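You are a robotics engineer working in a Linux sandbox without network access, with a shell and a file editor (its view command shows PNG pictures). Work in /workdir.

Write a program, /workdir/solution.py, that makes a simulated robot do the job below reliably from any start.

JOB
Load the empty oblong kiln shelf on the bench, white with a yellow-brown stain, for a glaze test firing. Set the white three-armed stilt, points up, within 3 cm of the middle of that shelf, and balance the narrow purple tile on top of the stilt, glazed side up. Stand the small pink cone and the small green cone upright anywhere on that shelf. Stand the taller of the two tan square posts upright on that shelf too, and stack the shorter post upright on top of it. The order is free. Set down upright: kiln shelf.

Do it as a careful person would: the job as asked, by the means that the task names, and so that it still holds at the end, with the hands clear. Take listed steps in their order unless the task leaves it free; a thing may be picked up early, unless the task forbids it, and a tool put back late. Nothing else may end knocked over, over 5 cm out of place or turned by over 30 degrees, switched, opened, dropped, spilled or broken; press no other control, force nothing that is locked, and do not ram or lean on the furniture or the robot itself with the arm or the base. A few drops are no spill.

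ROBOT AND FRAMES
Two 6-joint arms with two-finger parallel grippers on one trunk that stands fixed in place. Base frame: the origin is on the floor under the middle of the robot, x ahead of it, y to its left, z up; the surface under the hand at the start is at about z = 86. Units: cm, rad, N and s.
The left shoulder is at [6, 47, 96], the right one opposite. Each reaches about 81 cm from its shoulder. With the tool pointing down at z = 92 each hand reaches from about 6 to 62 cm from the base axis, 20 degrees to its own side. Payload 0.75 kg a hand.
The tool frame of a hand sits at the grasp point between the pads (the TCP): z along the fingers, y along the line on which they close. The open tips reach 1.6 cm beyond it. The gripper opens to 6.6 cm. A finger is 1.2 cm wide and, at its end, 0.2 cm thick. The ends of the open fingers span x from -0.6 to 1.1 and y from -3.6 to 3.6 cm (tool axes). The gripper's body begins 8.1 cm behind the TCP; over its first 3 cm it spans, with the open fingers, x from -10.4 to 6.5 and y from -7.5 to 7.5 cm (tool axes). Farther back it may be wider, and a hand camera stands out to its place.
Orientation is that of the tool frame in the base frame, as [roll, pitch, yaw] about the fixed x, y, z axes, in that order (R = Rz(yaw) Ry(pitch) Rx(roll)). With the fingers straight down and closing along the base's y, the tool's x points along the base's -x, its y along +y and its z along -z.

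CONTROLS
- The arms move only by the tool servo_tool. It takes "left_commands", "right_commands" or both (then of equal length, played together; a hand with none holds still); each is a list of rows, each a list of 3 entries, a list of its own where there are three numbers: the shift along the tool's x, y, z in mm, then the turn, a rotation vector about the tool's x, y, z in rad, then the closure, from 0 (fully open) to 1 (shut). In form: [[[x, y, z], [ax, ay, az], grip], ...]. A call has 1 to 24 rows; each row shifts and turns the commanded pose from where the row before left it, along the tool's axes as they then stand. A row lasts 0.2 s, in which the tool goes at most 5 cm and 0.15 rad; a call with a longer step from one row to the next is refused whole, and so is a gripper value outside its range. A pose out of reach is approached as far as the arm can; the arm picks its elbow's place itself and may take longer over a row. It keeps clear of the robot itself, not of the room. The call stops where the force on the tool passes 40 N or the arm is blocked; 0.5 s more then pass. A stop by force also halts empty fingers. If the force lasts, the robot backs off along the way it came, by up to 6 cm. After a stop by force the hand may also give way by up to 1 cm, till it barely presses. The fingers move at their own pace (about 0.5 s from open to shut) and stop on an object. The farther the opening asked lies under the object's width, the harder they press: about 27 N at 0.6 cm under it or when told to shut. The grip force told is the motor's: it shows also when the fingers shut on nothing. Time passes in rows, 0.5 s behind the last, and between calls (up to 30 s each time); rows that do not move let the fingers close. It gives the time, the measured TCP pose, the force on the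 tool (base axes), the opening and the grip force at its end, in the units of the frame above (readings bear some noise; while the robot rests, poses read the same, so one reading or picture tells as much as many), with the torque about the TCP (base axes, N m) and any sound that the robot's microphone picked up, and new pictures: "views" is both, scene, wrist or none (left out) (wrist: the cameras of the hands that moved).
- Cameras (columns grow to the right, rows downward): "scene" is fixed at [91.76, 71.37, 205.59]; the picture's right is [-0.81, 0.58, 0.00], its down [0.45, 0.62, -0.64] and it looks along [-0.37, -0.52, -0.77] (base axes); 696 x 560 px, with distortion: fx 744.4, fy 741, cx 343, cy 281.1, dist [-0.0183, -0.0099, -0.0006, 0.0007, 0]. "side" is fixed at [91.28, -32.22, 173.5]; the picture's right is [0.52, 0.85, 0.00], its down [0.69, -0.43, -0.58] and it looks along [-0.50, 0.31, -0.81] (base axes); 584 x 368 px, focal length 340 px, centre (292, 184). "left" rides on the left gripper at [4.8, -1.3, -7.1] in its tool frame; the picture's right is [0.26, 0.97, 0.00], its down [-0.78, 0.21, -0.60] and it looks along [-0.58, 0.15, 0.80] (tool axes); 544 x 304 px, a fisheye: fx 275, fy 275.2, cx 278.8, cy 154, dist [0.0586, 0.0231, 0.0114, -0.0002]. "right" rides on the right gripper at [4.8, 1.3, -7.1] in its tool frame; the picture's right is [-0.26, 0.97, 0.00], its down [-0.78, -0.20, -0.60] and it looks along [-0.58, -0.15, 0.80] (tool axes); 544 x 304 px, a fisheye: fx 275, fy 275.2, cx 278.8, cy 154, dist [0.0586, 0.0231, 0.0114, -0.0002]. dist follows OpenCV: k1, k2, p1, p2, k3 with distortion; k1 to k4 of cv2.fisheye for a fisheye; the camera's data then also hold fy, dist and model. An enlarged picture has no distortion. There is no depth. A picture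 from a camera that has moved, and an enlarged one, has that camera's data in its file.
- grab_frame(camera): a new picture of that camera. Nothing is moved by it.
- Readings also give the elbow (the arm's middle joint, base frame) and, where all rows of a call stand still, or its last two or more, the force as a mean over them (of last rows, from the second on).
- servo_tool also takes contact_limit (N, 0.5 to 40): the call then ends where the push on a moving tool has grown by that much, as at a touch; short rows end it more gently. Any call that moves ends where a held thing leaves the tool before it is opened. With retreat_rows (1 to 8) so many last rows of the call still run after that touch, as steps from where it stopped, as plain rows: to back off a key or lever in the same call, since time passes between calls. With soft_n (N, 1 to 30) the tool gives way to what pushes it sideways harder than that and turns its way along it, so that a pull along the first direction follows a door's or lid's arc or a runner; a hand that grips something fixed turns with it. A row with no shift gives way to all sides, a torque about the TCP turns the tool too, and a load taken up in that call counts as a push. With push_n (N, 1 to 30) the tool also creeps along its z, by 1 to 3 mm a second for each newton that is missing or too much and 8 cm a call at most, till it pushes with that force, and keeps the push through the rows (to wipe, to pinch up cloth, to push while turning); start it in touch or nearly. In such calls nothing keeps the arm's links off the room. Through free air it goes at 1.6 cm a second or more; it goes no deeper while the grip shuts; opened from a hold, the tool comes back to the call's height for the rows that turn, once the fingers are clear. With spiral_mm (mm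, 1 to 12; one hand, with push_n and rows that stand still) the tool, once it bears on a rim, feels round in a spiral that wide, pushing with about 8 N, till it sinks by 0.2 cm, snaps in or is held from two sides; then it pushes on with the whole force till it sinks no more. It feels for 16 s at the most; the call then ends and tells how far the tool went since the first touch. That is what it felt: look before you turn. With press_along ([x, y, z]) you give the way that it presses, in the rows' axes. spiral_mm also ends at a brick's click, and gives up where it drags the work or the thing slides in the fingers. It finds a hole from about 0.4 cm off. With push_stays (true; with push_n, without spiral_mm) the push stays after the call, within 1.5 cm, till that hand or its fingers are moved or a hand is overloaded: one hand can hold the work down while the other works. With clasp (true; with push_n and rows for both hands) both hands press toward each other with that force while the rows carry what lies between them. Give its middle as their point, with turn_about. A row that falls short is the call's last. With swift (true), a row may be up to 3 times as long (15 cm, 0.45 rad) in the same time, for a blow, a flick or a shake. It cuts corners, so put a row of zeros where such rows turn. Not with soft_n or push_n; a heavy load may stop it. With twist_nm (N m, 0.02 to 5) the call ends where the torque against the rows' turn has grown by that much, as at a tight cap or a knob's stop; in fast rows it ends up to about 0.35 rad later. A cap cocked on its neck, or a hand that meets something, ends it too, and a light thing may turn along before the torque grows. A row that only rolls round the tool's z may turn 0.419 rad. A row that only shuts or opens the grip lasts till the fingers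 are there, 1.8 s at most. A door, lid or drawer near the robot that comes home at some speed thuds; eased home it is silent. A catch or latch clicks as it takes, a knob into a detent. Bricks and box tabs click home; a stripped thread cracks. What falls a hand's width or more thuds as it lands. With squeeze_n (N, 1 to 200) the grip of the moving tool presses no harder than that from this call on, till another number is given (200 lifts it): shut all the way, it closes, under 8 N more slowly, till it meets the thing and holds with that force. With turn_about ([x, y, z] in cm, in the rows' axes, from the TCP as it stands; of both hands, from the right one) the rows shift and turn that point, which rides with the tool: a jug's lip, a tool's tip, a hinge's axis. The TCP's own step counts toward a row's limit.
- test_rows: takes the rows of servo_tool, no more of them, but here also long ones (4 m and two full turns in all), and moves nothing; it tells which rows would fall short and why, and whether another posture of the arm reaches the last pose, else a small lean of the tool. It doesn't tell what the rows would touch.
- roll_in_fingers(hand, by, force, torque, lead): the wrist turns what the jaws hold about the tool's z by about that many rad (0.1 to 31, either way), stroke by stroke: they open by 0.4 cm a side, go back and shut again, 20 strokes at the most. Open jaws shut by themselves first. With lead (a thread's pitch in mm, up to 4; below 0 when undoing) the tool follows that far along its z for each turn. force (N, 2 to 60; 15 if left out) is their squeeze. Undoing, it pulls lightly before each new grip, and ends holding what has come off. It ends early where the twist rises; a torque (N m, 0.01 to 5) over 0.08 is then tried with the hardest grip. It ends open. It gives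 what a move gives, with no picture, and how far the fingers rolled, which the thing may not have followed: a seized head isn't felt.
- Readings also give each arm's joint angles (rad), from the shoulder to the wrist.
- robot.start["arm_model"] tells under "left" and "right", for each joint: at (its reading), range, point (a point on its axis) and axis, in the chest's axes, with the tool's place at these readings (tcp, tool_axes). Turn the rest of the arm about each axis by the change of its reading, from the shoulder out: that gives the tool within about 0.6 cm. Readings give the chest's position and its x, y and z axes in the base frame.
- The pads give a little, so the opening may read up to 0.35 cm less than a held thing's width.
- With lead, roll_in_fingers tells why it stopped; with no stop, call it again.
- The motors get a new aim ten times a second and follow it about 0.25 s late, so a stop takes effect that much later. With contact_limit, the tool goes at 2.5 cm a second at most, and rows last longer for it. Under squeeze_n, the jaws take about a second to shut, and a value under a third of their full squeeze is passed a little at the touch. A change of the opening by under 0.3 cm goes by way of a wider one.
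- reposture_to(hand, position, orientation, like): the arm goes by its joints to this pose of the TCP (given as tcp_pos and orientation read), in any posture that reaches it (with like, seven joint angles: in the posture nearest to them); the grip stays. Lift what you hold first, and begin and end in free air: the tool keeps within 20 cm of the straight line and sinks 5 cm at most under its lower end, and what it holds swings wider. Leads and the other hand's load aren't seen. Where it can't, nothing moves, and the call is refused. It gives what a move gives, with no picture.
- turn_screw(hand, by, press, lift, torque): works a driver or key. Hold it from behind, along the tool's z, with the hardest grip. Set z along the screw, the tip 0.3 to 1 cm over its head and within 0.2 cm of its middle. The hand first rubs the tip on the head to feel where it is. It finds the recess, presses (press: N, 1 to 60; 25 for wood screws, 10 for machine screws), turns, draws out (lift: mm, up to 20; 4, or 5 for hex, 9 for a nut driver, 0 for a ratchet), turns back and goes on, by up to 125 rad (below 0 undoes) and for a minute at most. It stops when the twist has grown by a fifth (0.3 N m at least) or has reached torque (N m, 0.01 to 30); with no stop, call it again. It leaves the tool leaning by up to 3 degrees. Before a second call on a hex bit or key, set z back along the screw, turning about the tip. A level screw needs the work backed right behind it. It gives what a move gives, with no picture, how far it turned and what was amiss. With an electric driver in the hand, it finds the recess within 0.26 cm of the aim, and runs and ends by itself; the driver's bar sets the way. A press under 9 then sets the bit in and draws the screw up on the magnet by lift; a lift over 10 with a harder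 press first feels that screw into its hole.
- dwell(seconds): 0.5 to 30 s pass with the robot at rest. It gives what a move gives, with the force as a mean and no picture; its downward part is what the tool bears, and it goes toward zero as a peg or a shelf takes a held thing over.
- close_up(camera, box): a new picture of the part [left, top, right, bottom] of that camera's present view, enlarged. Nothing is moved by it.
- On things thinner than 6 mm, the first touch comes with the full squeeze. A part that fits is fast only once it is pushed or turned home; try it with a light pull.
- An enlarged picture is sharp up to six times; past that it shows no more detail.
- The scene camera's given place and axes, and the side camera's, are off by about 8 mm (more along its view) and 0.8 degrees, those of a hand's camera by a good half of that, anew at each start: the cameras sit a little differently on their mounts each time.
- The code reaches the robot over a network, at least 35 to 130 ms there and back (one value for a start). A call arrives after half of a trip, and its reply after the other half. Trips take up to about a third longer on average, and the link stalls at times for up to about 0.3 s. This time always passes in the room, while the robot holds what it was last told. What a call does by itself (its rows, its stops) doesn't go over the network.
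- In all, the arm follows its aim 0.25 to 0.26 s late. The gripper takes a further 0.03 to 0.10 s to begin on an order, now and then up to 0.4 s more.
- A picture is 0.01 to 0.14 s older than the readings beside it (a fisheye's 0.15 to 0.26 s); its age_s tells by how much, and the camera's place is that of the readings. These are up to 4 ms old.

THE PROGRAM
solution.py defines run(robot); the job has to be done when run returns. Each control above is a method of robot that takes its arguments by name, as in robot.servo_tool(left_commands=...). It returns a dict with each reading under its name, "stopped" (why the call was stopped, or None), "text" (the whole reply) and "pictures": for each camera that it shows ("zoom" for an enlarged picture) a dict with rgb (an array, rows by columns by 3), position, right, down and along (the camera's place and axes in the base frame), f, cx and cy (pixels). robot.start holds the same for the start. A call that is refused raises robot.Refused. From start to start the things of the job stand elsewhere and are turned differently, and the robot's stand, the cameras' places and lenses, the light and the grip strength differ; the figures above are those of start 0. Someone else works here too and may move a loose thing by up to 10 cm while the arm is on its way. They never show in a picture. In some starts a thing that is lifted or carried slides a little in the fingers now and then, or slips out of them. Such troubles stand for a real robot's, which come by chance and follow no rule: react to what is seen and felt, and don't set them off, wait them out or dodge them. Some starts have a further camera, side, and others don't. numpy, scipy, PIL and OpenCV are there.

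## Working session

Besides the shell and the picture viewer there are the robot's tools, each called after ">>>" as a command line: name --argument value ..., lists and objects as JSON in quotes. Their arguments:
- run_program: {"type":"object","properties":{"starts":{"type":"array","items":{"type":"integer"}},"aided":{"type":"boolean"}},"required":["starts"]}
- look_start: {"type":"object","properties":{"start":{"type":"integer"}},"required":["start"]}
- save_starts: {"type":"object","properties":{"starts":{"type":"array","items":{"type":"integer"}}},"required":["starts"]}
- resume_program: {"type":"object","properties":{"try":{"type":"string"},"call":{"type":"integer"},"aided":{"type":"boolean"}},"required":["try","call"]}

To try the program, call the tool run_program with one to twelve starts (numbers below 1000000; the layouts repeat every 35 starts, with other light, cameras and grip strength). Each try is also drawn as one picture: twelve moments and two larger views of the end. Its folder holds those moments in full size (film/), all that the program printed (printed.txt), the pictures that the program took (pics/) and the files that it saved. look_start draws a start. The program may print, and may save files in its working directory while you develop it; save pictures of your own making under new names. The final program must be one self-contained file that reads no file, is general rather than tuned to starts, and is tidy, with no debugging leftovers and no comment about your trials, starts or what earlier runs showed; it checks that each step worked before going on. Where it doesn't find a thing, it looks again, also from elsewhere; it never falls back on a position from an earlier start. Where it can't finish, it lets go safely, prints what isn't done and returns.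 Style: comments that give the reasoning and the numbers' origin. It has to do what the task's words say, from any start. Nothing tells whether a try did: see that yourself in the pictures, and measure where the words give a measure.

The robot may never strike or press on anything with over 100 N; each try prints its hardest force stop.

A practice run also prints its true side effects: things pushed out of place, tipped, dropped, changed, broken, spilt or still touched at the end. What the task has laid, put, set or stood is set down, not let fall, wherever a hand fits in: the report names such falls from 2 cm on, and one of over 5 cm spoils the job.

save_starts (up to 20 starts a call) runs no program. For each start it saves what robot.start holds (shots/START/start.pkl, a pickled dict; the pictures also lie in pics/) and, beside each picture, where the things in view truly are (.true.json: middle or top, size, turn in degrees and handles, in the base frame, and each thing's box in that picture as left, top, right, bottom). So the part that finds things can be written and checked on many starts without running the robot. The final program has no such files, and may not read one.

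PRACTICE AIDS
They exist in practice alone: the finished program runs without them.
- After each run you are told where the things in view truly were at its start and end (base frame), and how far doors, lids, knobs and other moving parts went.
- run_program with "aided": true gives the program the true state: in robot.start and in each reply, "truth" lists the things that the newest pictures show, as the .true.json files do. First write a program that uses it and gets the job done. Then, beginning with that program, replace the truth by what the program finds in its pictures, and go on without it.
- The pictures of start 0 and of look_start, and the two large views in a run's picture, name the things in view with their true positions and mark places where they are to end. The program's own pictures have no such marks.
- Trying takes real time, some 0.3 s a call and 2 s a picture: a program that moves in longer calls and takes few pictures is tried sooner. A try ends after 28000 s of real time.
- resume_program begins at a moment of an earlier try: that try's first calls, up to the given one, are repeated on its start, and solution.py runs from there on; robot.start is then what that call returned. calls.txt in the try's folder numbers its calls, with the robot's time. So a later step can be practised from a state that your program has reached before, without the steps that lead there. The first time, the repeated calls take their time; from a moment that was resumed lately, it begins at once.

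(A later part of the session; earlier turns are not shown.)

```bash
cd /workdir && cat dev/p3_shelf.py dev/p4_map.py dev/p5_find.py
```

```text
# ---------------------------------------------------------------------------
# Finding the shelf
# ---------------------------------------------------------------------------

def plane_grid(x0, x1, y0, y1, z, step):
    """Points of a level plane; rows run along y and columns along x."""
    x, y = np.meshgrid(np.arange(x0, x1, step), np.arange(y0, y1, step))
    return np.stack([x, y, np.full_like(x, z)], -1)


def tones(rgb):
    """Brightness, redness and yellowness as log ratios, which light and exposure only shift."""
    red, green, blue = np.moveaxis(np.log(rgb + 8), -1, 0)
    return np.stack([(red + green + blue) / 3, red - green, green - blue], -1)


def wood_tone(view):
    """The bench's tone in this picture: the median over the strip in front of the shelves."""
    pixels = view.project(plane_grid(26, 50, -60, 60, BENCH_Z, 0.7))
    values = tones(sample(view.rgb, pixels)[view.shows(pixels)])
    return np.median(values[values[:, 0] > np.percentile(values[:, 0], 75) - 0.7], 0)


def find_shelf(view):
    """The pose of the oblong white patch that is as large as the shelf's coat, or None."""
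    step = 0.5
    grid = plane_grid(25, 105, -75, 75, SHELF_Z, step)
    pixels = view.project(grid)
    tone = tones(sample(view.rgb, pixels)) - wood_tone(view)
    # Against the wood, the coat is brighter by about 0.37, less red by 0.13, less yellow by 0.16.
    known = view.shows(pixels) & (tone[..., 0] > -0.8)
    white = known & (tone[..., 0] > 0.08) & (tone[..., 1] < -0.05) & (tone[..., 2] < -0.06)
    votes = np.where(white, 1, np.where(known, -0.5, 0)).astype(np.float32)
    span = np.arange(-29, 29.1, step)
    offsets = np.stack(np.meshgrid(span, span), -1)
    best = (-np.inf,)
    for yaw in np.arange(0, 180, 3) * DEG:
        outside = (np.abs(offsets @ rot([0, 0, yaw])[:2, :2]) - COAT_HALF).max(-1)
        # White inside and none in a band round it, which rules out the larger cream shelf.
        stencil = np.where(outside < 0, 1, np.where(outside < 2.5, -1.5, 0)).astype(np.float32)
        score = cv2.filter2D(votes, -1, stencil, borderType=cv2.BORDER_CONSTANT)
        at = np.unravel_index(score.argmax(), score.shape)
        best = max(best, (score[at] / (stencil > 0).sum(), *grid[at][:2], yaw))
    return flat_pose(best[1], best[2], BENCH_Z, best[3]) if best[0] > 0.45 else None


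def fit_shelf(view, frame, others=(), level=False):
    """Fits the coat's border. Gives the shelf's pose and the share of the border that fits.

    With `level`, the camera's height and tilt are set too: the oblong's known size fixes them far
    better than the 0.8 cm and 0.8 degrees to which they are given.
    """
    shape, given, scale = SHAPES["shelf"], view.frame, view.pixels_per_cm(frame[:3, 3])
    spread = [5, 5, 0.2] + ([1.2, 0.02, 0.02] if level else [1e-5] * 3)

    def poses(x):
        # The camera turns about the shelf, so that levelling leaves the shelf where it is.
        pivot = pose(np.eye(3), frame[:3, 3])
        return (nudged(frame, np.array([x[0], x[1], 0, 0, 0, x[2]])),
                nudged(pivot, np.array([0, 0, x[3], x[4], x[5], 0])) @ inverse(pivot) @ given)

    x = np.zeros(6)
    for reach in (2.0, 1.0, 0.4, 0.25):
        matches = edge_matches(view, shape, poses(x)[0], max(reach * scale, 3), others, whiteness=True)
        found = strong(matches, 0.04)
        if len(found[0]) < 20:
            view.frame = given
            return frame, 0.0
        x, _ = robust_fit(lambda p: edge_misses(view, found, *poses(p)), x, spread,
                          max(0.15 * reach * scale, 0.4))
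        view.frame = poses(x)[1]
    close = np.abs(edge_misses(view, found, poses(x)[0])) < max(0.15 * scale, 1.0)
    return poses(x)[0], close.sum() / len(matches[0])


# ---------------------------------------------------------------------------
# Where a hand's camera truly is: its picture is matched with a map of the bench's scratches and
# the shelf's stains, drawn from the scene camera
# ---------------------------------------------------------------------------

MAP_STEP = 0.1      # cm a cell: about the width of a scratch


def relief(view, points, usable):
    """The fine markings at the points of a plane, evened in contrast, and where they are known."""
    pixels = view.project(points)
    known = view.shows(pixels, usable) & ((points - view.frame[:3, 3]) @ view.frame[:3, 2] > 2)
    # Scratches and stains stand out most in blue.
    level = np.log(0.3 * view.rgb[..., 1] + 0.7 * view.rgb[..., 2] + 15)
    cell = np.linalg.norm(np.gradient(pixels, axis=0), axis=-1)
    values = np.where(cell > 1.7, sample(blur(level, 1.0), pixels), sample(level, pixels))
    weight = known.astype(np.float32)

    def mean(image, sigma):
        return blur(image * weight, sigma) / (blur(weight, sigma) + 1e-4)

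    fine = mean(values, 0.8) - mean(values, 4.0)
    return fine / np.sqrt(mean(fine ** 2, 8.0) + 0.006 ** 2) * weight, known


class PlaneMap:
    """The markings of one level surface, in that surface's own frame."""

    def __init__(self, view, frame, extent, z, usable):
        self.points = plane_grid(*extent, z, MAP_STEP).astype(np.float32)
        self.marks, self.known = relief(view, apply(frame, self.points), usable)

    def matches(self, view, frame, usable, reach, half=16):
        """Patches that the view and the map share, sought within `reach` cm.

        Gives their places in the base frame, their pixels, and for each two weighted directions in
        the plane: a patch with one straight scratch tells nothing along it.
        """
        eye = apply(inverse(frame), view.frame[:3, 3])
        height = eye[2] - self.points[0, 0, 2]
        # Beyond three and a half times the camera's height the plane is seen too flat.
        limit = min(3.5 * height, 42)
        rough = self.points[::10, ::10]
        near = view.shows(view.project(apply(frame, rough)), usable) & self.known[::10, ::10]
        near &= np.linalg.norm(rough - eye, axis=-1) < limit
        if near.sum() < 8:
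            return []
        rows, columns = np.nonzero(near)
        top, left = max(10 * rows.min() - 10, 0), max(10 * columns.min() - 10, 0)
        points = self.points[top:10 * rows.max() + 10, left:10 * columns.max() + 10]
        marks, known = relief(view, apply(frame, points), usable)
        known &= np.linalg.norm(points - eye, axis=-1) < limit
        share = cv2.blur(known.astype(np.float32), (2 * half + 1,) * 2, borderType=cv2.BORDER_CONSTANT)
        margin = int(reach / MAP_STEP) + 1
        padded = np.pad(self.marks, margin)
        stride = int(np.clip(np.sqrt(known.sum() / 220), 0.6 * half, 2 * half))
        found = []
        for row in range(half, marks.shape[0] - half, stride):
            for column in range(half, marks.shape[1] - half, stride):
                if share[row, column] < 0.8:
                    continue
                patch = marks[row - half:row + half + 1, column - half:column + half + 1]
                r, c, size = top + row - half, left + column - half, 2 * (half + margin) + 1
                window = padded[r:r + size, c:c + size]
                if patch.std() < 0.5 or window.std() < 0.3:
                    continue
                score = cv2.matchTemplate(window, patch, cv2.TM_CCOEFF_NORMED)
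                _, peak, _, (x, y) = cv2.minMaxLoc(score)
                if peak < 0.45 or not (0 < x < 2 * margin and 0 < y < 2 * margin):
                    continue
                s = score[y - 1:y + 2, x - 1:x + 2]
                cross = (s[0, 2] + s[2, 0] - s[0, 0] - s[2, 2]) / 4
                bend = np.array([[2 * peak - s[1, 0] - s[1, 2], cross], [cross, 2 * peak - s[0, 1] - s[2, 1]]])
                fine = np.linalg.solve(bend + 0.01 * np.eye(2), [s[1, 2] - s[1, 0], s[2, 1] - s[0, 1]]) / 2
                sharpness, axes = np.linalg.eigh(bend)
                place = points[row, column] + np.r_[np.array([x, y]) - margin + fine.clip(-1, 1), 0] * MAP_STEP
                found.append((apply(frame, place), view.project(apply(frame, points[row, column])),
                              np.sqrt((sharpness / 0.15).clip(0.02, 1))[:, None] * axes.T @ frame[:2, :2].T))
        return found


def bare_wood(view):
    """Pixels whose surroundings have the wood's tone; other things' tops lie off its plane."""
    small = cv2.resize(view.rgb, None, fx=0.25, fy=0.25, interpolation=cv2.INTER_AREA)
    light, red, yellow = np.moveaxis(tones(cv2.medianBlur(small, 5)) - wood_tone(view), -1, 0)
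    # The wood's grain and shadows change redness and yellowness in step. The cream shelf is less red.
    tint = red - 0.6 * yellow
    wood = (light > -0.7) & (light < 0.3) & (tint + red > -0.075) & (tint > -0.06) & (tint < 0.12)
    return cv2.resize(grow(wood, -1).astype(np.uint8), tuple(view.size), interpolation=cv2.INTER_NEAREST) > 0


class Clutter:
    """All else on the bench, as one solid: it may lie wherever a patch 5 cm wide is not seen to be clear.

    One camera can't tell its height; 3.3 cm covers the other shelf with its tiles, and a sponge.
    """
    GRID = plane_grid(20, 100, -80, 80, BENCH_Z + 1, 0.5)
    middle, radius, skin = np.zeros(3), np.inf, np.zeros((1, 3))

    def __init__(self, clear):
        self.aside = 0.5 * cv2.distanceTransform(grow(grow(clear, 5), -5).astype(np.uint8), cv2.DIST_L2, 5)

    def distance(self, points):
        cells = np.round((points - self.GRID[0, 0])[..., 1::-1] / 0.5).astype(int)
        cells = cells.clip(0, np.array(self.aside.shape) - 1)
        return np.maximum(self.aside[cells[..., 0], cells[..., 1]], points[..., 2] - BENCH_Z - 3.3)


def patch_misses(view, found, camera):
    """How far, in cm on their plane, the patches' pixels point beside their places."""
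    places, pixels, weights = found
    rays = np.c_[(pixels - view.centre) / view.focal, np.ones(len(pixels))] @ camera[:3, :3].T
    hits = camera[:3, 3] + rays * (places[:, 2:] - camera[2, 3]) / np.minimum(rays[:, 2:], -0.02)
    return np.einsum("nij,nj->ni", weights, (hits - places)[:, :2])


def consensus(view, found, spread):
    """The camera step that most patches agree on, by trying the steps that random triples ask for."""
    base = patch_misses(view, found, view.frame)
    slopes = np.stack([(patch_misses(view, found, nudged(view.frame, 1e-3 * e)) - base) / 1e-3
                       for e in np.eye(6)], -1)
    picks = np.random.default_rng(0).integers(len(base), size=(600, 3))
    a, b = slopes[picks].reshape(-1, 6, 6) / 0.1, base[picks].reshape(-1, 6, 1) / 0.1
    steps = -np.linalg.solve(a.transpose(0, 2, 1) @ a + np.diag(spread ** -2.0), a.transpose(0, 2, 1) @ b)[..., 0]
    misses = np.linalg.norm(base + np.einsum("nij,kj->kni", slopes, steps), axis=-1)
    best = (np.exp(-(misses / 0.25) ** 2).sum(1) - 0.3 * ((steps / spread) ** 2).sum(1)).argmax()
    return steps[best], misses[best] < 0.35


def locate_camera(view, surfaces, shelf, others, spread):
    """Moves the view's frame to where the maps and the shelf's border put it.

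    `surfaces` lists (map, frame, usable pixels). Gives the covariance of the result, or None with
    the frame unchanged if too few patches agree.
    """
    given, spread = view.frame, np.asarray(spread, float)
    height = max(given[2, 3] - BENCH_Z, 8)
    first = min(2 * (spread[0] + 1.5 * height * spread[3]), 5.0)
    for reach in ([first] if first > 1 else []) + [1.0, 0.4]:
        found = [match for plane, frame, usable in surfaces
                 for match in plane.matches(view, frame, usable(view), reach)]
        if len(found) < 6:
            view.frame = given
            return None
        found = tuple(np.array(part) for part in zip(*found))
        if reach > 0.5:
            step, agree = consensus(view, found, spread if reach > 1 else spread / 2)
            view.frame = nudged(view.frame, step)
            found = tuple(part[agree] for part in found)
        border = strong(edge_matches(view, SHAPES["shelf"], shelf, {1.0: 10, 0.4: 4}.get(reach, 0), others,
                                     whiteness=True), 0.12) if reach <= 1 else None

        def residuals(x):
            camera = nudged(given, x)
            misses = patch_misses(view, found, camera).ravel() / 0.04
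            return misses if border is None else np.r_[misses, edge_misses(view, border, shelf, camera) / 0.8]

        x, covariance = robust_fit(residuals, difference(view.frame, given), spread, 1.0 if reach < 0.5 else 2.5)
        view.frame = nudged(given, x)
    close = np.linalg.norm(patch_misses(view, found, view.frame), axis=1) < 0.1
    if close.sum() < 8 or close.mean() < 0.5:
        view.frame = given
        return None
    return covariance


# ---------------------------------------------------------------------------
# Finding the small things: by colour first, then by their outlines
# ---------------------------------------------------------------------------

def ramp(values, low, high):
    return np.clip((values - low) / (high - low), 0, 1)


def likeness(view, name, points):
    """From 0 to 1, how well the picture has that thing's colour at the points; NaN where unseen.

    In redness and yellowness against the wood, white is (-0.12, -0.16), purple (0.05, -0.55), pink
    (0, -0.12) to (0.3, 0) in shade, green (-0.22, 0) and tan (-0.05, 0.2) to (0.2, 0.55) in shade.
    """
    pixels = view.project(points)
    flat = np.resize(pixels, (pixels.size // 2000 + 1, 1000, 2))
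    rgb = sample(view.smooth, flat).reshape(-1, 3)[:pixels.size // 2].reshape(points.shape)
    _, red, yellow = np.moveaxis(tones(rgb) - view.wood, -1, 0)
    if name == "stilt":
        like = ramp(-red - yellow, 0.05, 0.16) * ramp(-np.abs(red - yellow), -0.18, -0.1)
    elif name == "tile":
        like = ramp(-yellow, 0.2, 0.33)
    elif name == "pink cone":
        like = ramp(red - yellow, 0.04, 0.1) * ramp(yellow, -0.35, -0.25) * ramp(red, -0.1, -0.05)
    elif name == "green cone":
        like = ramp(0.7 * yellow - red, 0.06, 0.13) * ramp(-red, 0.03, 0.1)
    else:
        like = ramp(yellow - red, 0.09, 0.18) * ramp(yellow, 0.06, 0.12)
    ahead = (points - view.frame[:3, 3]) @ view.frame[:3, 2] > 2
    return np.where(view.shows(pixels) & ahead, like, np.nan)


def edge_field(view, points, radius):
    """Round the points, the strength of edges in eight directions, at 5 pixels a cm and spread by one."""
    scale, pixels = view.pixels_per_cm(points.mean(0)), view.project(points)
    zoom = min(5 / scale, 1.0)
    low = np.clip(pixels.min(0) - 1.4 * radius * scale, 0, view.size - 24).astype(int)
    high = np.clip(pixels.max(0) + 1.4 * radius * scale, low + 24, view.size).astype(int)
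    crop = view.rgb[low[1]:high[1], low[0]:high[0]]
    small = cv2.resize(crop, tuple(np.ceil((high - low) * zoom).astype(int) + 1), interpolation=cv2.INTER_AREA)
    level = np.log(blur(small, 0.6) + 25)
    mean = level.mean(-1, keepdims=True)
    down, right = np.gradient(np.concatenate([mean, 1.7 * (level - mean)], -1), axis=(0, 1))
    xx, xy, yy = (right * right).sum(-1), (right * down).sum(-1), (down * down).sum(-1)
    field = []
    for angle in np.arange(8, dtype=np.float32) * np.pi / 8:
        across = xx * np.cos(angle) ** 2 + xy * np.sin(2 * angle) + yy * np.sin(angle) ** 2
        strength = (np.sqrt(across.clip(0)) - 1.5 * np.sqrt((xx + yy - across).clip(0))).clip(0)
        field.append(cv2.dilate(strength / (strength + 0.03), np.ones((3, 3))))
    return np.array(field), low, np.array(small.shape[1::-1]) / (high - low)


def guesses(view, name, rest, places, count):
    """The likeliest poses of a thing that lies as `rest` has it at one of the places."""
    shape = SHAPES[name]
    core = apply(rest, shape.core)
    axis = np.outer(np.percentile(core[:, 2], [10, 50, 90]), UP)
    places = places[np.nan_to_num(likeness(view, name, places[:, None] + axis)).max(1) > 0.5]
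    if not len(places):
        return []
    # Seen from afar, the same edges show over a wide block of places.
    size = 0.2 * np.linalg.norm(places - view.frame[:3, 3], axis=1).min()
    blocks = np.unique(np.c_[places[:, :2] // size, places[:, 2]], axis=0, return_inverse=True)[1].ravel()
    period = 2 * np.pi / (shape.symmetry if rest[2, 2] > 0.9 else 1)
    yaws = np.linspace(0, period, int(period * max(np.linalg.norm(core[:, :2], axis=1).max(), 1.8) / 0.5), False)
    found = []
    for block in range(blocks.max() + 1):
        spots = places[blocks == block]
        middle = spots.mean(0)
        field, low, zoom = edge_field(view, spots + apply(rest, shape.middle), shape.radius)
        for yaw in yaws:
            frame = flat_pose(*middle, yaw) @ rest
            seen = np.nonzero(shape.visible(apply(inverse(frame), view.frame[:3, 3])))[0]
            seen = seen[::len(seen) // 45 + 1]
            points = apply(frame, shape.points[seen])
            along = view.project(points + 0.05 * shape.tangents[seen] @ frame[:3, :3].T) - view.project(points)
            bins = np.round(np.arctan2(along[:, 0], -along[:, 1]) * 8 / np.pi).astype(int) % 8
            pixels = view.project(points + (spots - middle)[:, None])
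            cells = ((pixels - low + 0.5) * zoom).astype(int).clip(0, np.array(field.shape[:0:-1]) - 1)
            edges = np.where(view.shows(pixels), field[bins, cells[..., 1], cells[..., 0]], 0.3).mean(1)
            colour = likeness(view, name, apply(frame, shape.core) + (spots - middle)[:, None])
            score = edges * (0.3 + np.nan_to_num(colour, nan=0.3).mean(1))
            found += [(score[i], yaw, *spots[i]) for i in np.argsort(-score)[:3]]
    best = []
    for _, yaw, *place in sorted(found, reverse=True):
        frame = flat_pose(*place, yaw) @ rest
        if all(np.linalg.norm(frame[:3, 3] - other[:3, 3]) > 1.5
               or abs(wrap(yaw - yaw_of(other @ inverse(rest)), period)) > 0.5 for other in best):
            best.append(frame)
            if len(best) == count:
                break
    return best


Fit = namedtuple("Fit", "frame quality share")      # how well it fits, and how much is in view: 0 to 1
# How far a fit may shift along and turn about each axis.
ON_A_SURFACE = [1.0, 1.0, 1e-4, 1e-5, 1e-5, 0.3]
ANYHOW = [1.0, 1.0, 0.6, 0.15, 0.15, 0.3]
# Poses that a fit can mistake for the right one: a cone turned on the spot, the tile slid along itself.
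MISTAKES = {name: [flat_pose(0, 0, 0, k * np.pi / 2) for k in (1, 2, 3)] * ("cone" in name) for name in THINGS}
MISTAKES["tile"] = [flat_pose(x, 0, 0, 0) for x in np.arange(-10.45, 10.5, 1.1)]


def fit_thing(view, name, frame, others=(), freedom=ON_A_SURFACE, axes=None, reaches=(0.6, 0.3, 0.15)):
    """Fits the thing's edges, within the freedom about those axes (by default, the base's)."""
    shape, eye = SHAPES[name], view.frame[:3, 3]
    axes = pose(np.eye(3), frame[:3, 3]) if axes is None else axes
    local = inverse(axes) @ frame
    scale = view.pixels_per_cm(apply(frame, shape.middle))

    def placed(x):
        return axes @ nudged(np.eye(4), x) @ local

    x = np.zeros(6)
    for reach in reaches:
        found = strong(edge_matches(view, shape, placed(x), max(reach * scale, 2), others), 0.035)
        if len(found[0]) < 10:
            break
        weight = np.sqrt(np.minimum(found[3] / 0.15, 1))
        x, _ = robust_fit(lambda p: weight * edge_misses(view, found, placed(p)), x, freedom,
                          max(0.2 * reach * scale, 0.5), 4)
    frame = placed(x)
    matches = edge_matches(view, shape, frame, max(0.2 * scale, 3), others)
    share = len(matches[0]) / max(shape.visible(apply(inverse(frame), eye)).sum(), 1)
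    core = apply(frame, shape.core)
    colour = likeness(view, name, core)[~hidden_by(others, eye, core)]
    if len(matches[0]) < 10 or np.isnan(colour).all():
        return Fit(frame, 0.0, 0.0)
    near = ramp(-np.abs(edge_misses(view, matches, frame)) / max(0.07 * scale, 0.8), -2, -1)
    support = (near * ramp(matches[3], 0.02, 0.08)).mean()
    return Fit(frame, float(support * ramp(np.nanmean(colour), 0.1, 0.5)), float(share))


def better(fit, rivals, by):
    """The best of the rivals if it beats the fit by that much, and not by going out of view; else the fit."""
    return max([fit] + [rival for rival in rivals if rival.quality > fit.quality + by and rival.share > 0.8 * fit.share],
               key=lambda each: each.quality)


def best_fit(view, name, frame, others):
    """Fits a thing that rests about there. Where that leaves a doubt, other explanations are tried."""
    fit = fit_thing(view, name, frame, others)
    if 0.3 < fit.quality < 0.95 and view.pixels_per_cm(frame[:3, 3]) > 10:
        fit = better(fit, [fit_thing(view, name, fit.frame @ change, others)
                           for change in MISTAKES[name] if frame[2, 2] > 0.9], 0.03)
    # Only a camera near by can tell that a thing is propped on something.
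    if 0.15 < fit.quality < 0.85 and np.linalg.norm((frame - view.frame)[:3, 3]) < 45:
        fit = better(fit, [fit_thing(view, name, fit.frame, others, ANYHOW, reaches=(0.9, 0.6, 0.3, 0.15))], 0.15)
    return fit
```

```bash
cd /workdir && cat dev/p6_chain.py dev/p7_arm.py 
```

```text
# ---------------------------------------------------------------------------
# An arm's geometry. Joint order: waist, shoulder, elbow, forearm roll, wrist pitch, tool roll.
# ---------------------------------------------------------------------------

JOINTS = [0, 1, 3, 4, 5, 6]     # the readings list a seventh joint, which is fixed
TOOL_IN_LINK = np.array([[0.0, 0, 1], [0, 1, 0], [-1, 0, 0]])


def turns(axis, angles):
    """Rotation matrices about one coordinate axis for an array of angles."""
    angles = np.asarray(angles, float)
    i, j = (axis + 1) % 3, (axis + 2) % 3
    result = np.zeros(angles.shape + (3, 3))
    result[..., axis, axis] = 1
    result[..., i, i] = result[..., j, j] = np.cos(angles)
    result[..., j, i], result[..., i, j] = np.sin(angles), -np.sin(angles)
    return result


def tool_turn(heading, lean):
    """Fingers down, tipped by `lean` toward the heading; the camera is on the side behind."""
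    return turns(2, heading) @ turns(1, np.pi / 2 - np.asarray(lean)) @ TOOL_IN_LINK


def poses(turn, place):
    """Like pose, for arrays."""
    result = np.zeros(np.broadcast_shapes(turn.shape[:-2], np.shape(place)[:-1]) + (4, 4))
    result[..., :3, :3], result[..., :3, 3], result[..., 3, 3] = turn, place, 1
    return result


class Chain:
    """Closed-form kinematics of the arm as its motors see it; works on arrays of postures."""

    def __init__(self, model, chest):
        at, points = np.array(model["at"])[JOINTS], np.array(model["point"])[JOINTS]
        self.limits = np.array(model["range"])[JOINTS]
        self.mirror = np.sign(model["axis"][0][2])
        self.shoulder = points[1] + [0, 0, chest[2]]
        links = np.array([points[2] - points[1], points[4] - points[2], model["tcp"] - points[4]])
        self.lengths = np.linalg.norm(links, axis=1)
        flat = links @ turns(2, self.mirror * at[0])
        self.zero = np.arctan2(-flat[:2, 2], flat[:2, 0]) - [at[1], at[1] + at[2]]

    def forward(self, q):
        """The tool's pose, the elbow and the wrist."""
        q = np.moveaxis(np.asarray(q, float), -1, 0)
        waist = turns(2, self.mirror * q[0])
        upper, fore = waist @ turns(1, self.zero[0] + q[1]), waist @ turns(1, self.zero[1] + q[1] + q[2])
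        hand = fore @ turns(0, self.mirror * q[3]) @ turns(1, q[4]) @ turns(0, self.mirror * q[5])
        elbow = self.shoulder + self.lengths[0] * upper[..., 0]
        wrist = elbow + self.lengths[1] * fore[..., 0]
        return poses(hand @ TOOL_IN_LINK, wrist + self.lengths[2] * hand[..., 0]), elbow, wrist

    def backward(self, tool):
        """The posture with the elbow up and the wrist bent down; out of reach, the arm is straight."""
        hand = tool[..., :3, :3] @ TOOL_IN_LINK.T
        x, y, z = np.moveaxis(tool[..., :3, 3] - self.lengths[2] * hand[..., 0] - self.shoulder, -1, 0)
        a, b = self.lengths[:2]
        azimuth = np.arctan2(y, x)
        bend = np.arccos(np.clip((x * x + y * y + z * z - a * a - b * b) / (2 * a * b), -1, 1))
        upper = np.arctan2(-z, np.hypot(x, y)) - np.arctan2(b * np.sin(bend), a + b * np.cos(bend))
        m = np.swapaxes(turns(2, azimuth) @ turns(1, upper + bend), -1, -2) @ hand
        return np.stack([self.mirror * azimuth, upper - self.zero[0], bend + self.zero[0] - self.zero[1],
                         self.mirror * np.arctan2(m[..., 1, 0], -m[..., 2, 0]),
                         np.arccos(m[..., 0, 0].clip(-1, 1)),
                         self.mirror * np.arctan2(m[..., 0, 1], m[..., 0, 2])], -1)


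# ---------------------------------------------------------------------------
# The hand, in its tool frame, measured in close-ups
# ---------------------------------------------------------------------------

OPEN = 6.6
# The pads slope back by 5 degrees, so the fingers hold with the edges of their tips, which are 1 cm
# long. This is the middle between those edges.
PINCH = np.array([0.35, 0.0, 1.6])
# Slices through a finger: z, the span in x, and the span in y counted from the tip's inner edge.
FINGER = [(1.61, -0.13, 0.83, 0.01, 0.2), (-2.4, -1.55, 1.66, 0.39, 1.9), (-3.6, -2.0, 1.95, 0.5, 2.35),
          (-5.2, -2.75, 2.9, 0.62, 2.6), (-7.5, -2.1, 2.1, 0.7, 2.7)]
# The rail, the wrist and the two camera housings, each with 0.5 cm to spare.
HAND_BODY = [box(-2.7, 2.7, -8, 8, -10.8, -7.2), np.vstack([ring(4.2, -22.5), ring(4.2, -10)])] + [
    [(x, y, z) for x, z in profile for y in (-2.9, 2.9)] for profile in (
        [(2, -7.5), (5.7, -6.2), (6.9, -8), (5.5, -9.6), (2, -9.6)],
        [(-4, -8.3), (-10.4, -8.8), (-12.1, -12), (-7.6, -14.5), (-2, -13.5)])]


def fingers(gap, slices=FINGER):
    return [[(x, side * (gap / 2 + y), z) for z, x0, x1, y0, y1 in slices for x in (x0, x1) for y in (y0, y1)]
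            for side in (-1, 1)]


@functools.cache
def hand_shape(gap):
    return Shape(fingers(gap) + HAND_BODY, spacing=0.55)


def fit_mount(view, gap):
    """Where a hand's camera sits, from the outlines of the open fingers; None if they don't show.

    The view's frame is the camera's given pose in the tool frame, which is off by about 0.5 cm.
    """
    shape, given = Shape(fingers(gap, FINGER[:2]), spacing=0.12), view.frame
    shape.blunt[:] = True
    best = (0.7, None)
    for start in itertools.product((0, -0.5, 0.5), repeat=2):
        x = np.r_[start, np.zeros(4)]
        for reach in (14, 8, 3):
            view.frame = nudged(given, x)
            matches = edge_matches(view, shape, np.eye(4), reach)
            # The model's cut through the fingers is no real edge.
            matches = tuple(part[matches[0][:, 2] > FINGER[1][0] + 0.05] for part in matches)
            found = strong(matches, 0.2)
            x, _ = robust_fit(lambda p: edge_misses(view, found, np.eye(4), nudged(given, p)), x,
                              [0.5] * 3 + [0.008] * 3, max(0.15 * reach, 0.5), 4)
        close = np.abs(edge_misses(view, found, np.eye(4), nudged(given, x))) < 0.8
        if close.sum() > 60 and close.sum() / len(matches[0]) > best[0]:
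            best = (close.sum() / len(matches[0]), nudged(given, x))
        if best[0] > 0.9:
            break
    return best[1]


# ---------------------------------------------------------------------------
# Driving an arm
# ---------------------------------------------------------------------------

class Trouble(Exception):
    """A step did not go as planned; the job goes on from a fresh look."""


# How far the six joints' zeros and the scene camera's frame (shift, turn) may be off.
CALIBRATION_SPREAD = np.array([0.04, 0.02, 0.02, 0.06, 0.04, 0.05, 2.5, 2.5, 0.2, 0.003, 0.003, 0.015])


class Arm:
    """One arm: what it was last told, what its motors read, and where its tool truly is.

    Postures are motor readings. Poses are in the scene camera's frame, in which the things are known.
    """

    def __init__(self, robot, name):
        self.robot, self.name = robot, name
        self.chain = Chain(robot.start["arm_model"][name], robot.start["chest position"])
        self.read(robot.start)
        self.told, self.grip, self.load = self.reading, 0.0, 0.0
        self.given_mount = inverse(self.reading) @ View(robot.start["pictures"][name]).frame
        # Per joint: the way it last went, where it last went on, and what its aim must lead it by.
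        self.way, self.anchor, self.lead = np.zeros(6), self.q.copy(), np.zeros(6)
        self.offsets, self.base, self.mount, self.sightings = np.zeros(6), np.eye(4), None, []
        self.in_step, self.mishaps = False, []

    def read(self, reply):
        turn = Rotation.from_euler("xyz", reply[self.name + "_orientation"]).as_matrix()
        self.reading = pose(turn, reply[self.name + "_tcp_pos"])
        self.q, self.gap = self.chain.backward(self.reading), reply[self.name + "_finger_gap"]

    def tool(self, q=None):
        return self.base @ self.chain.forward((self.q if q is None else q) + self.offsets)[0]

    def posture(self, tool):
        return self.chain.backward(inverse(self.base) @ tool) - self.offsets

    def calibrate(self, tool, covariance):
        """Takes in a sighting of the tool's true pose. The readings' error is a fixed angle a joint."""
        floor = np.diag([0.06] * 3 + [0.0015] * 3) ** 2
        self.sightings.append((self.q, tool, np.linalg.inv(np.linalg.cholesky(covariance + floor))))
        postures = np.array([sighting[0] for sighting in self.sightings])

        def residuals(x):
            tools = nudged(np.eye(4), x[6:]) @ self.chain.forward(postures + x[:6])[0]
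            return np.concatenate([weight @ difference(seen, model)
                                   for model, (_, seen, weight) in zip(tools, self.sightings)])

        # Unweighted rounds first: at the outset every sighting looks like an outlier.
        x, _ = robust_fit(lambda p: residuals(p) / 5, np.zeros(12), CALIBRATION_SPREAD, 10, 1)
        x, _ = robust_fit(residuals, x, CALIBRATION_SPREAD, 1.5, 6)
        self.offsets, self.base = x[:6], nudged(np.eye(4), x[6:])
        # What is left, such as the bending under a load, holds near this posture.
        model = self.tool()
        rest = floor @ np.linalg.solve(floor + covariance, difference(tool, model))
        self.base = nudged(model, rest) @ inverse(model) @ self.base

    def strain(self, q):
        """Per joint, the aim that makes up for gravity, and how far friction holds the joint back.

        Both grow with the levers; the factors, in mrad, were fitted to the readings of many moves.
        """
        frame, elbow, wrist = self.chain.forward(np.r_[0, q[1:]])
        tool, elbow, wrist = np.array([frame[:3, 3], elbow, wrist]) - self.chain.shoulder
        upper, fore, hand = elbow[0], tool[0] - elbow[0], tool[0] - wrist[0]
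        sag = [0, -0.62 * upper - 0.35 * fore - 0.38 * self.load * tool[0], -(0.17 + 0.16 * self.load) * fore,
               0.44 * self.chain.mirror * tool[1], -(0.21 + 1.2 * self.load) * hand, 0]
        return 1e-3 * np.array([sag, [2.7, 10.0 + 0.32 * upper + 0.1 * fore, 6.4, 1.1, 3.0, 2.6]])

    def get_in_step(self):
        """Rows count from the pose last commanded, which no reading tells; this makes it a known one."""
        aim = self.q + self.strain(self.q)[0]
        target = self.chain.forward(aim)[0]
        self.read(self.robot.reposture_to(
            hand=self.name, position=target[:3, 3].tolist(), like=np.insert(aim, 2, 0).tolist(),
            orientation=Rotation.from_matrix(target[:3, :3]).as_euler("xyz").tolist()))
        self.told, self.in_step = target, True

    def send(self, rows):
        in_step, self.in_step = self.in_step, False
        for first in range(0, len(rows), 24):
            reply = self.robot.servo_tool(**{self.name + "_commands": rows[first:first + 24]})
            self.read(reply)
            if reply["stopped"] or "out of reach" in reply["text"]:
                # The robot now counts further rows from about where the tool is.
                self.told = self.reading
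                raise Trouble(reply["stopped"] or f"the {self.name} arm fell short")
        self.in_step = in_step

    def rest_rows(self, count):
        return [[[0, 0, 0], [0, 0, 0], self.grip]] * count

    def play(self, postures, rest):
        """One row a posture. Each joint is aimed beyond it by the friction of the way it goes."""
        rows, self.anchor = [], self.q.copy()
        for q in postures:
            # A step of the encoders, 1.5 mrad, is no reason to turn round.
            moved = np.abs(q - self.anchor) > 0.0016
            self.way[moved], self.anchor[moved] = np.sign(q - self.anchor)[moved], q[moved]
            sag, friction = self.strain(q)
            aim = q + sag + self.way * friction + self.lead
            # The robot straightens its elbow no farther than to 0.6 rad.
            aim[2] = max(aim[2], 0.62)
            target = self.chain.forward(aim)[0]
            step = difference(target, self.told)
            parts = int(max(np.linalg.norm(step[:3]) / 4.9, np.linalg.norm(step[3:]) / 0.147)) + 1
            for _ in range(parts):
                axes = self.told[:3, :3].T
                rows.append([(10 * axes @ step[:3] / parts).tolist(), (axes @ step[3:] / parts).tolist(), self.grip])
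                self.told = nudged(self.told, step / parts)
        self.send(rows + self.rest_rows(rest))

    def follow(self, path, speed, rest=0):
        """Along closely spaced postures, easing in and out, at up to `speed` cm/s or 0.03 rad a cm."""
        tools = self.chain.forward(path)[0]
        steps = np.array([difference(b, a) for a, b in zip(tools, tools[1:])])
        lengths = np.r_[0, np.cumsum(1e-6 + np.maximum(np.linalg.norm(steps[:, :3], axis=1),
                                                       np.linalg.norm(steps[:, 3:], axis=1) / 0.03))]
        # Easing makes the fastest row 1.5 times the mean; a long way is split over calls.
        rows = 1.5 * lengths[-1] / (0.2 * speed)
        calls = int(rows / 19) + 1
        share = np.linspace(0, 1, int(rows / calls) + 3)[1:]
        self.lead *= 0.5
        for call in range(calls):
            at = (call + share ** 2 * (3 - 2 * share)) / calls * lengths[-1]
            postures = np.array([np.interp(at, lengths, joint) for joint in path.T]).T
            self.play(postures, rest if call == calls - 1 else 1)

    def line(self, tool):
        """Postures along the straight way from where the tool is to that pose."""
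        start = self.tool()
        step = difference(tool, start)
        return self.posture(np.array([nudged(start, share * step) for share in np.linspace(0, 1, 12)]))

    def miss(self, tool):
        """From where the fingertips are to where that pose has them."""
        return apply(tool, PINCH) - apply(self.tool(), PINCH)

    def move(self, tool, speed=6.0, within=0.4, tries=3):
        """Straight to the pose, then corrected till the fingertips are within that many cm of it."""
        goal = self.posture(tool)
        if np.abs(goal - self.q).max() > 0.02:
            self.follow(self.line(tool), speed, 2)
        elif np.linalg.norm(self.miss(tool)) > within:
            self.play([goal], 2)
        for _ in range(tries):
            if np.linalg.norm(self.miss(tool)) < within:
                break
            # A joint that fell short gets more lead; one that went too far mainly has to turn round.
            # The lead is bounded, as the hand may be standing on something.
            error = goal - self.q
            self.lead = (self.lead + np.where(error * self.way > 0, 0.8, 0.4) * error).clip(-0.015, 0.015)
            self.play([goal], 2)

    def open_to(self, gap):
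        grip = float(np.clip(1 - gap / OPEN, 0, 1))
        if grip != self.grip:
            self.grip = grip
            self.send(self.rest_rows(3))

    def picture(self):
        """A wide view from the hand, without distortion, with the fingers masked."""
        # The picture is up to 0.26 s old, and the arm creeps for about a second after a move.
        self.send(self.rest_rows(1))
        view = View(self.robot.close_up(camera=self.name, box=[60, 0, 484, 304])["pictures"]["zoom"])
        self.q = self.chain.backward(view.frame @ inverse(self.given_mount))
        view.frame = self.given_mount
        if self.mount is None and self.gap > 6:
            self.mount = fit_mount(view, self.gap)
        view.frame = self.given_mount if self.mount is None else self.mount
        # The fingers are black, and the bench shows through their frames.
        outline = grow(silhouette(view, Shape(fingers(self.gap)), np.eye(4)), 4)
        view.usable = ~grow(outline & (view.smooth.max(-1) < 75), 3)
        view.frame = self.tool() @ view.frame
        return view
```

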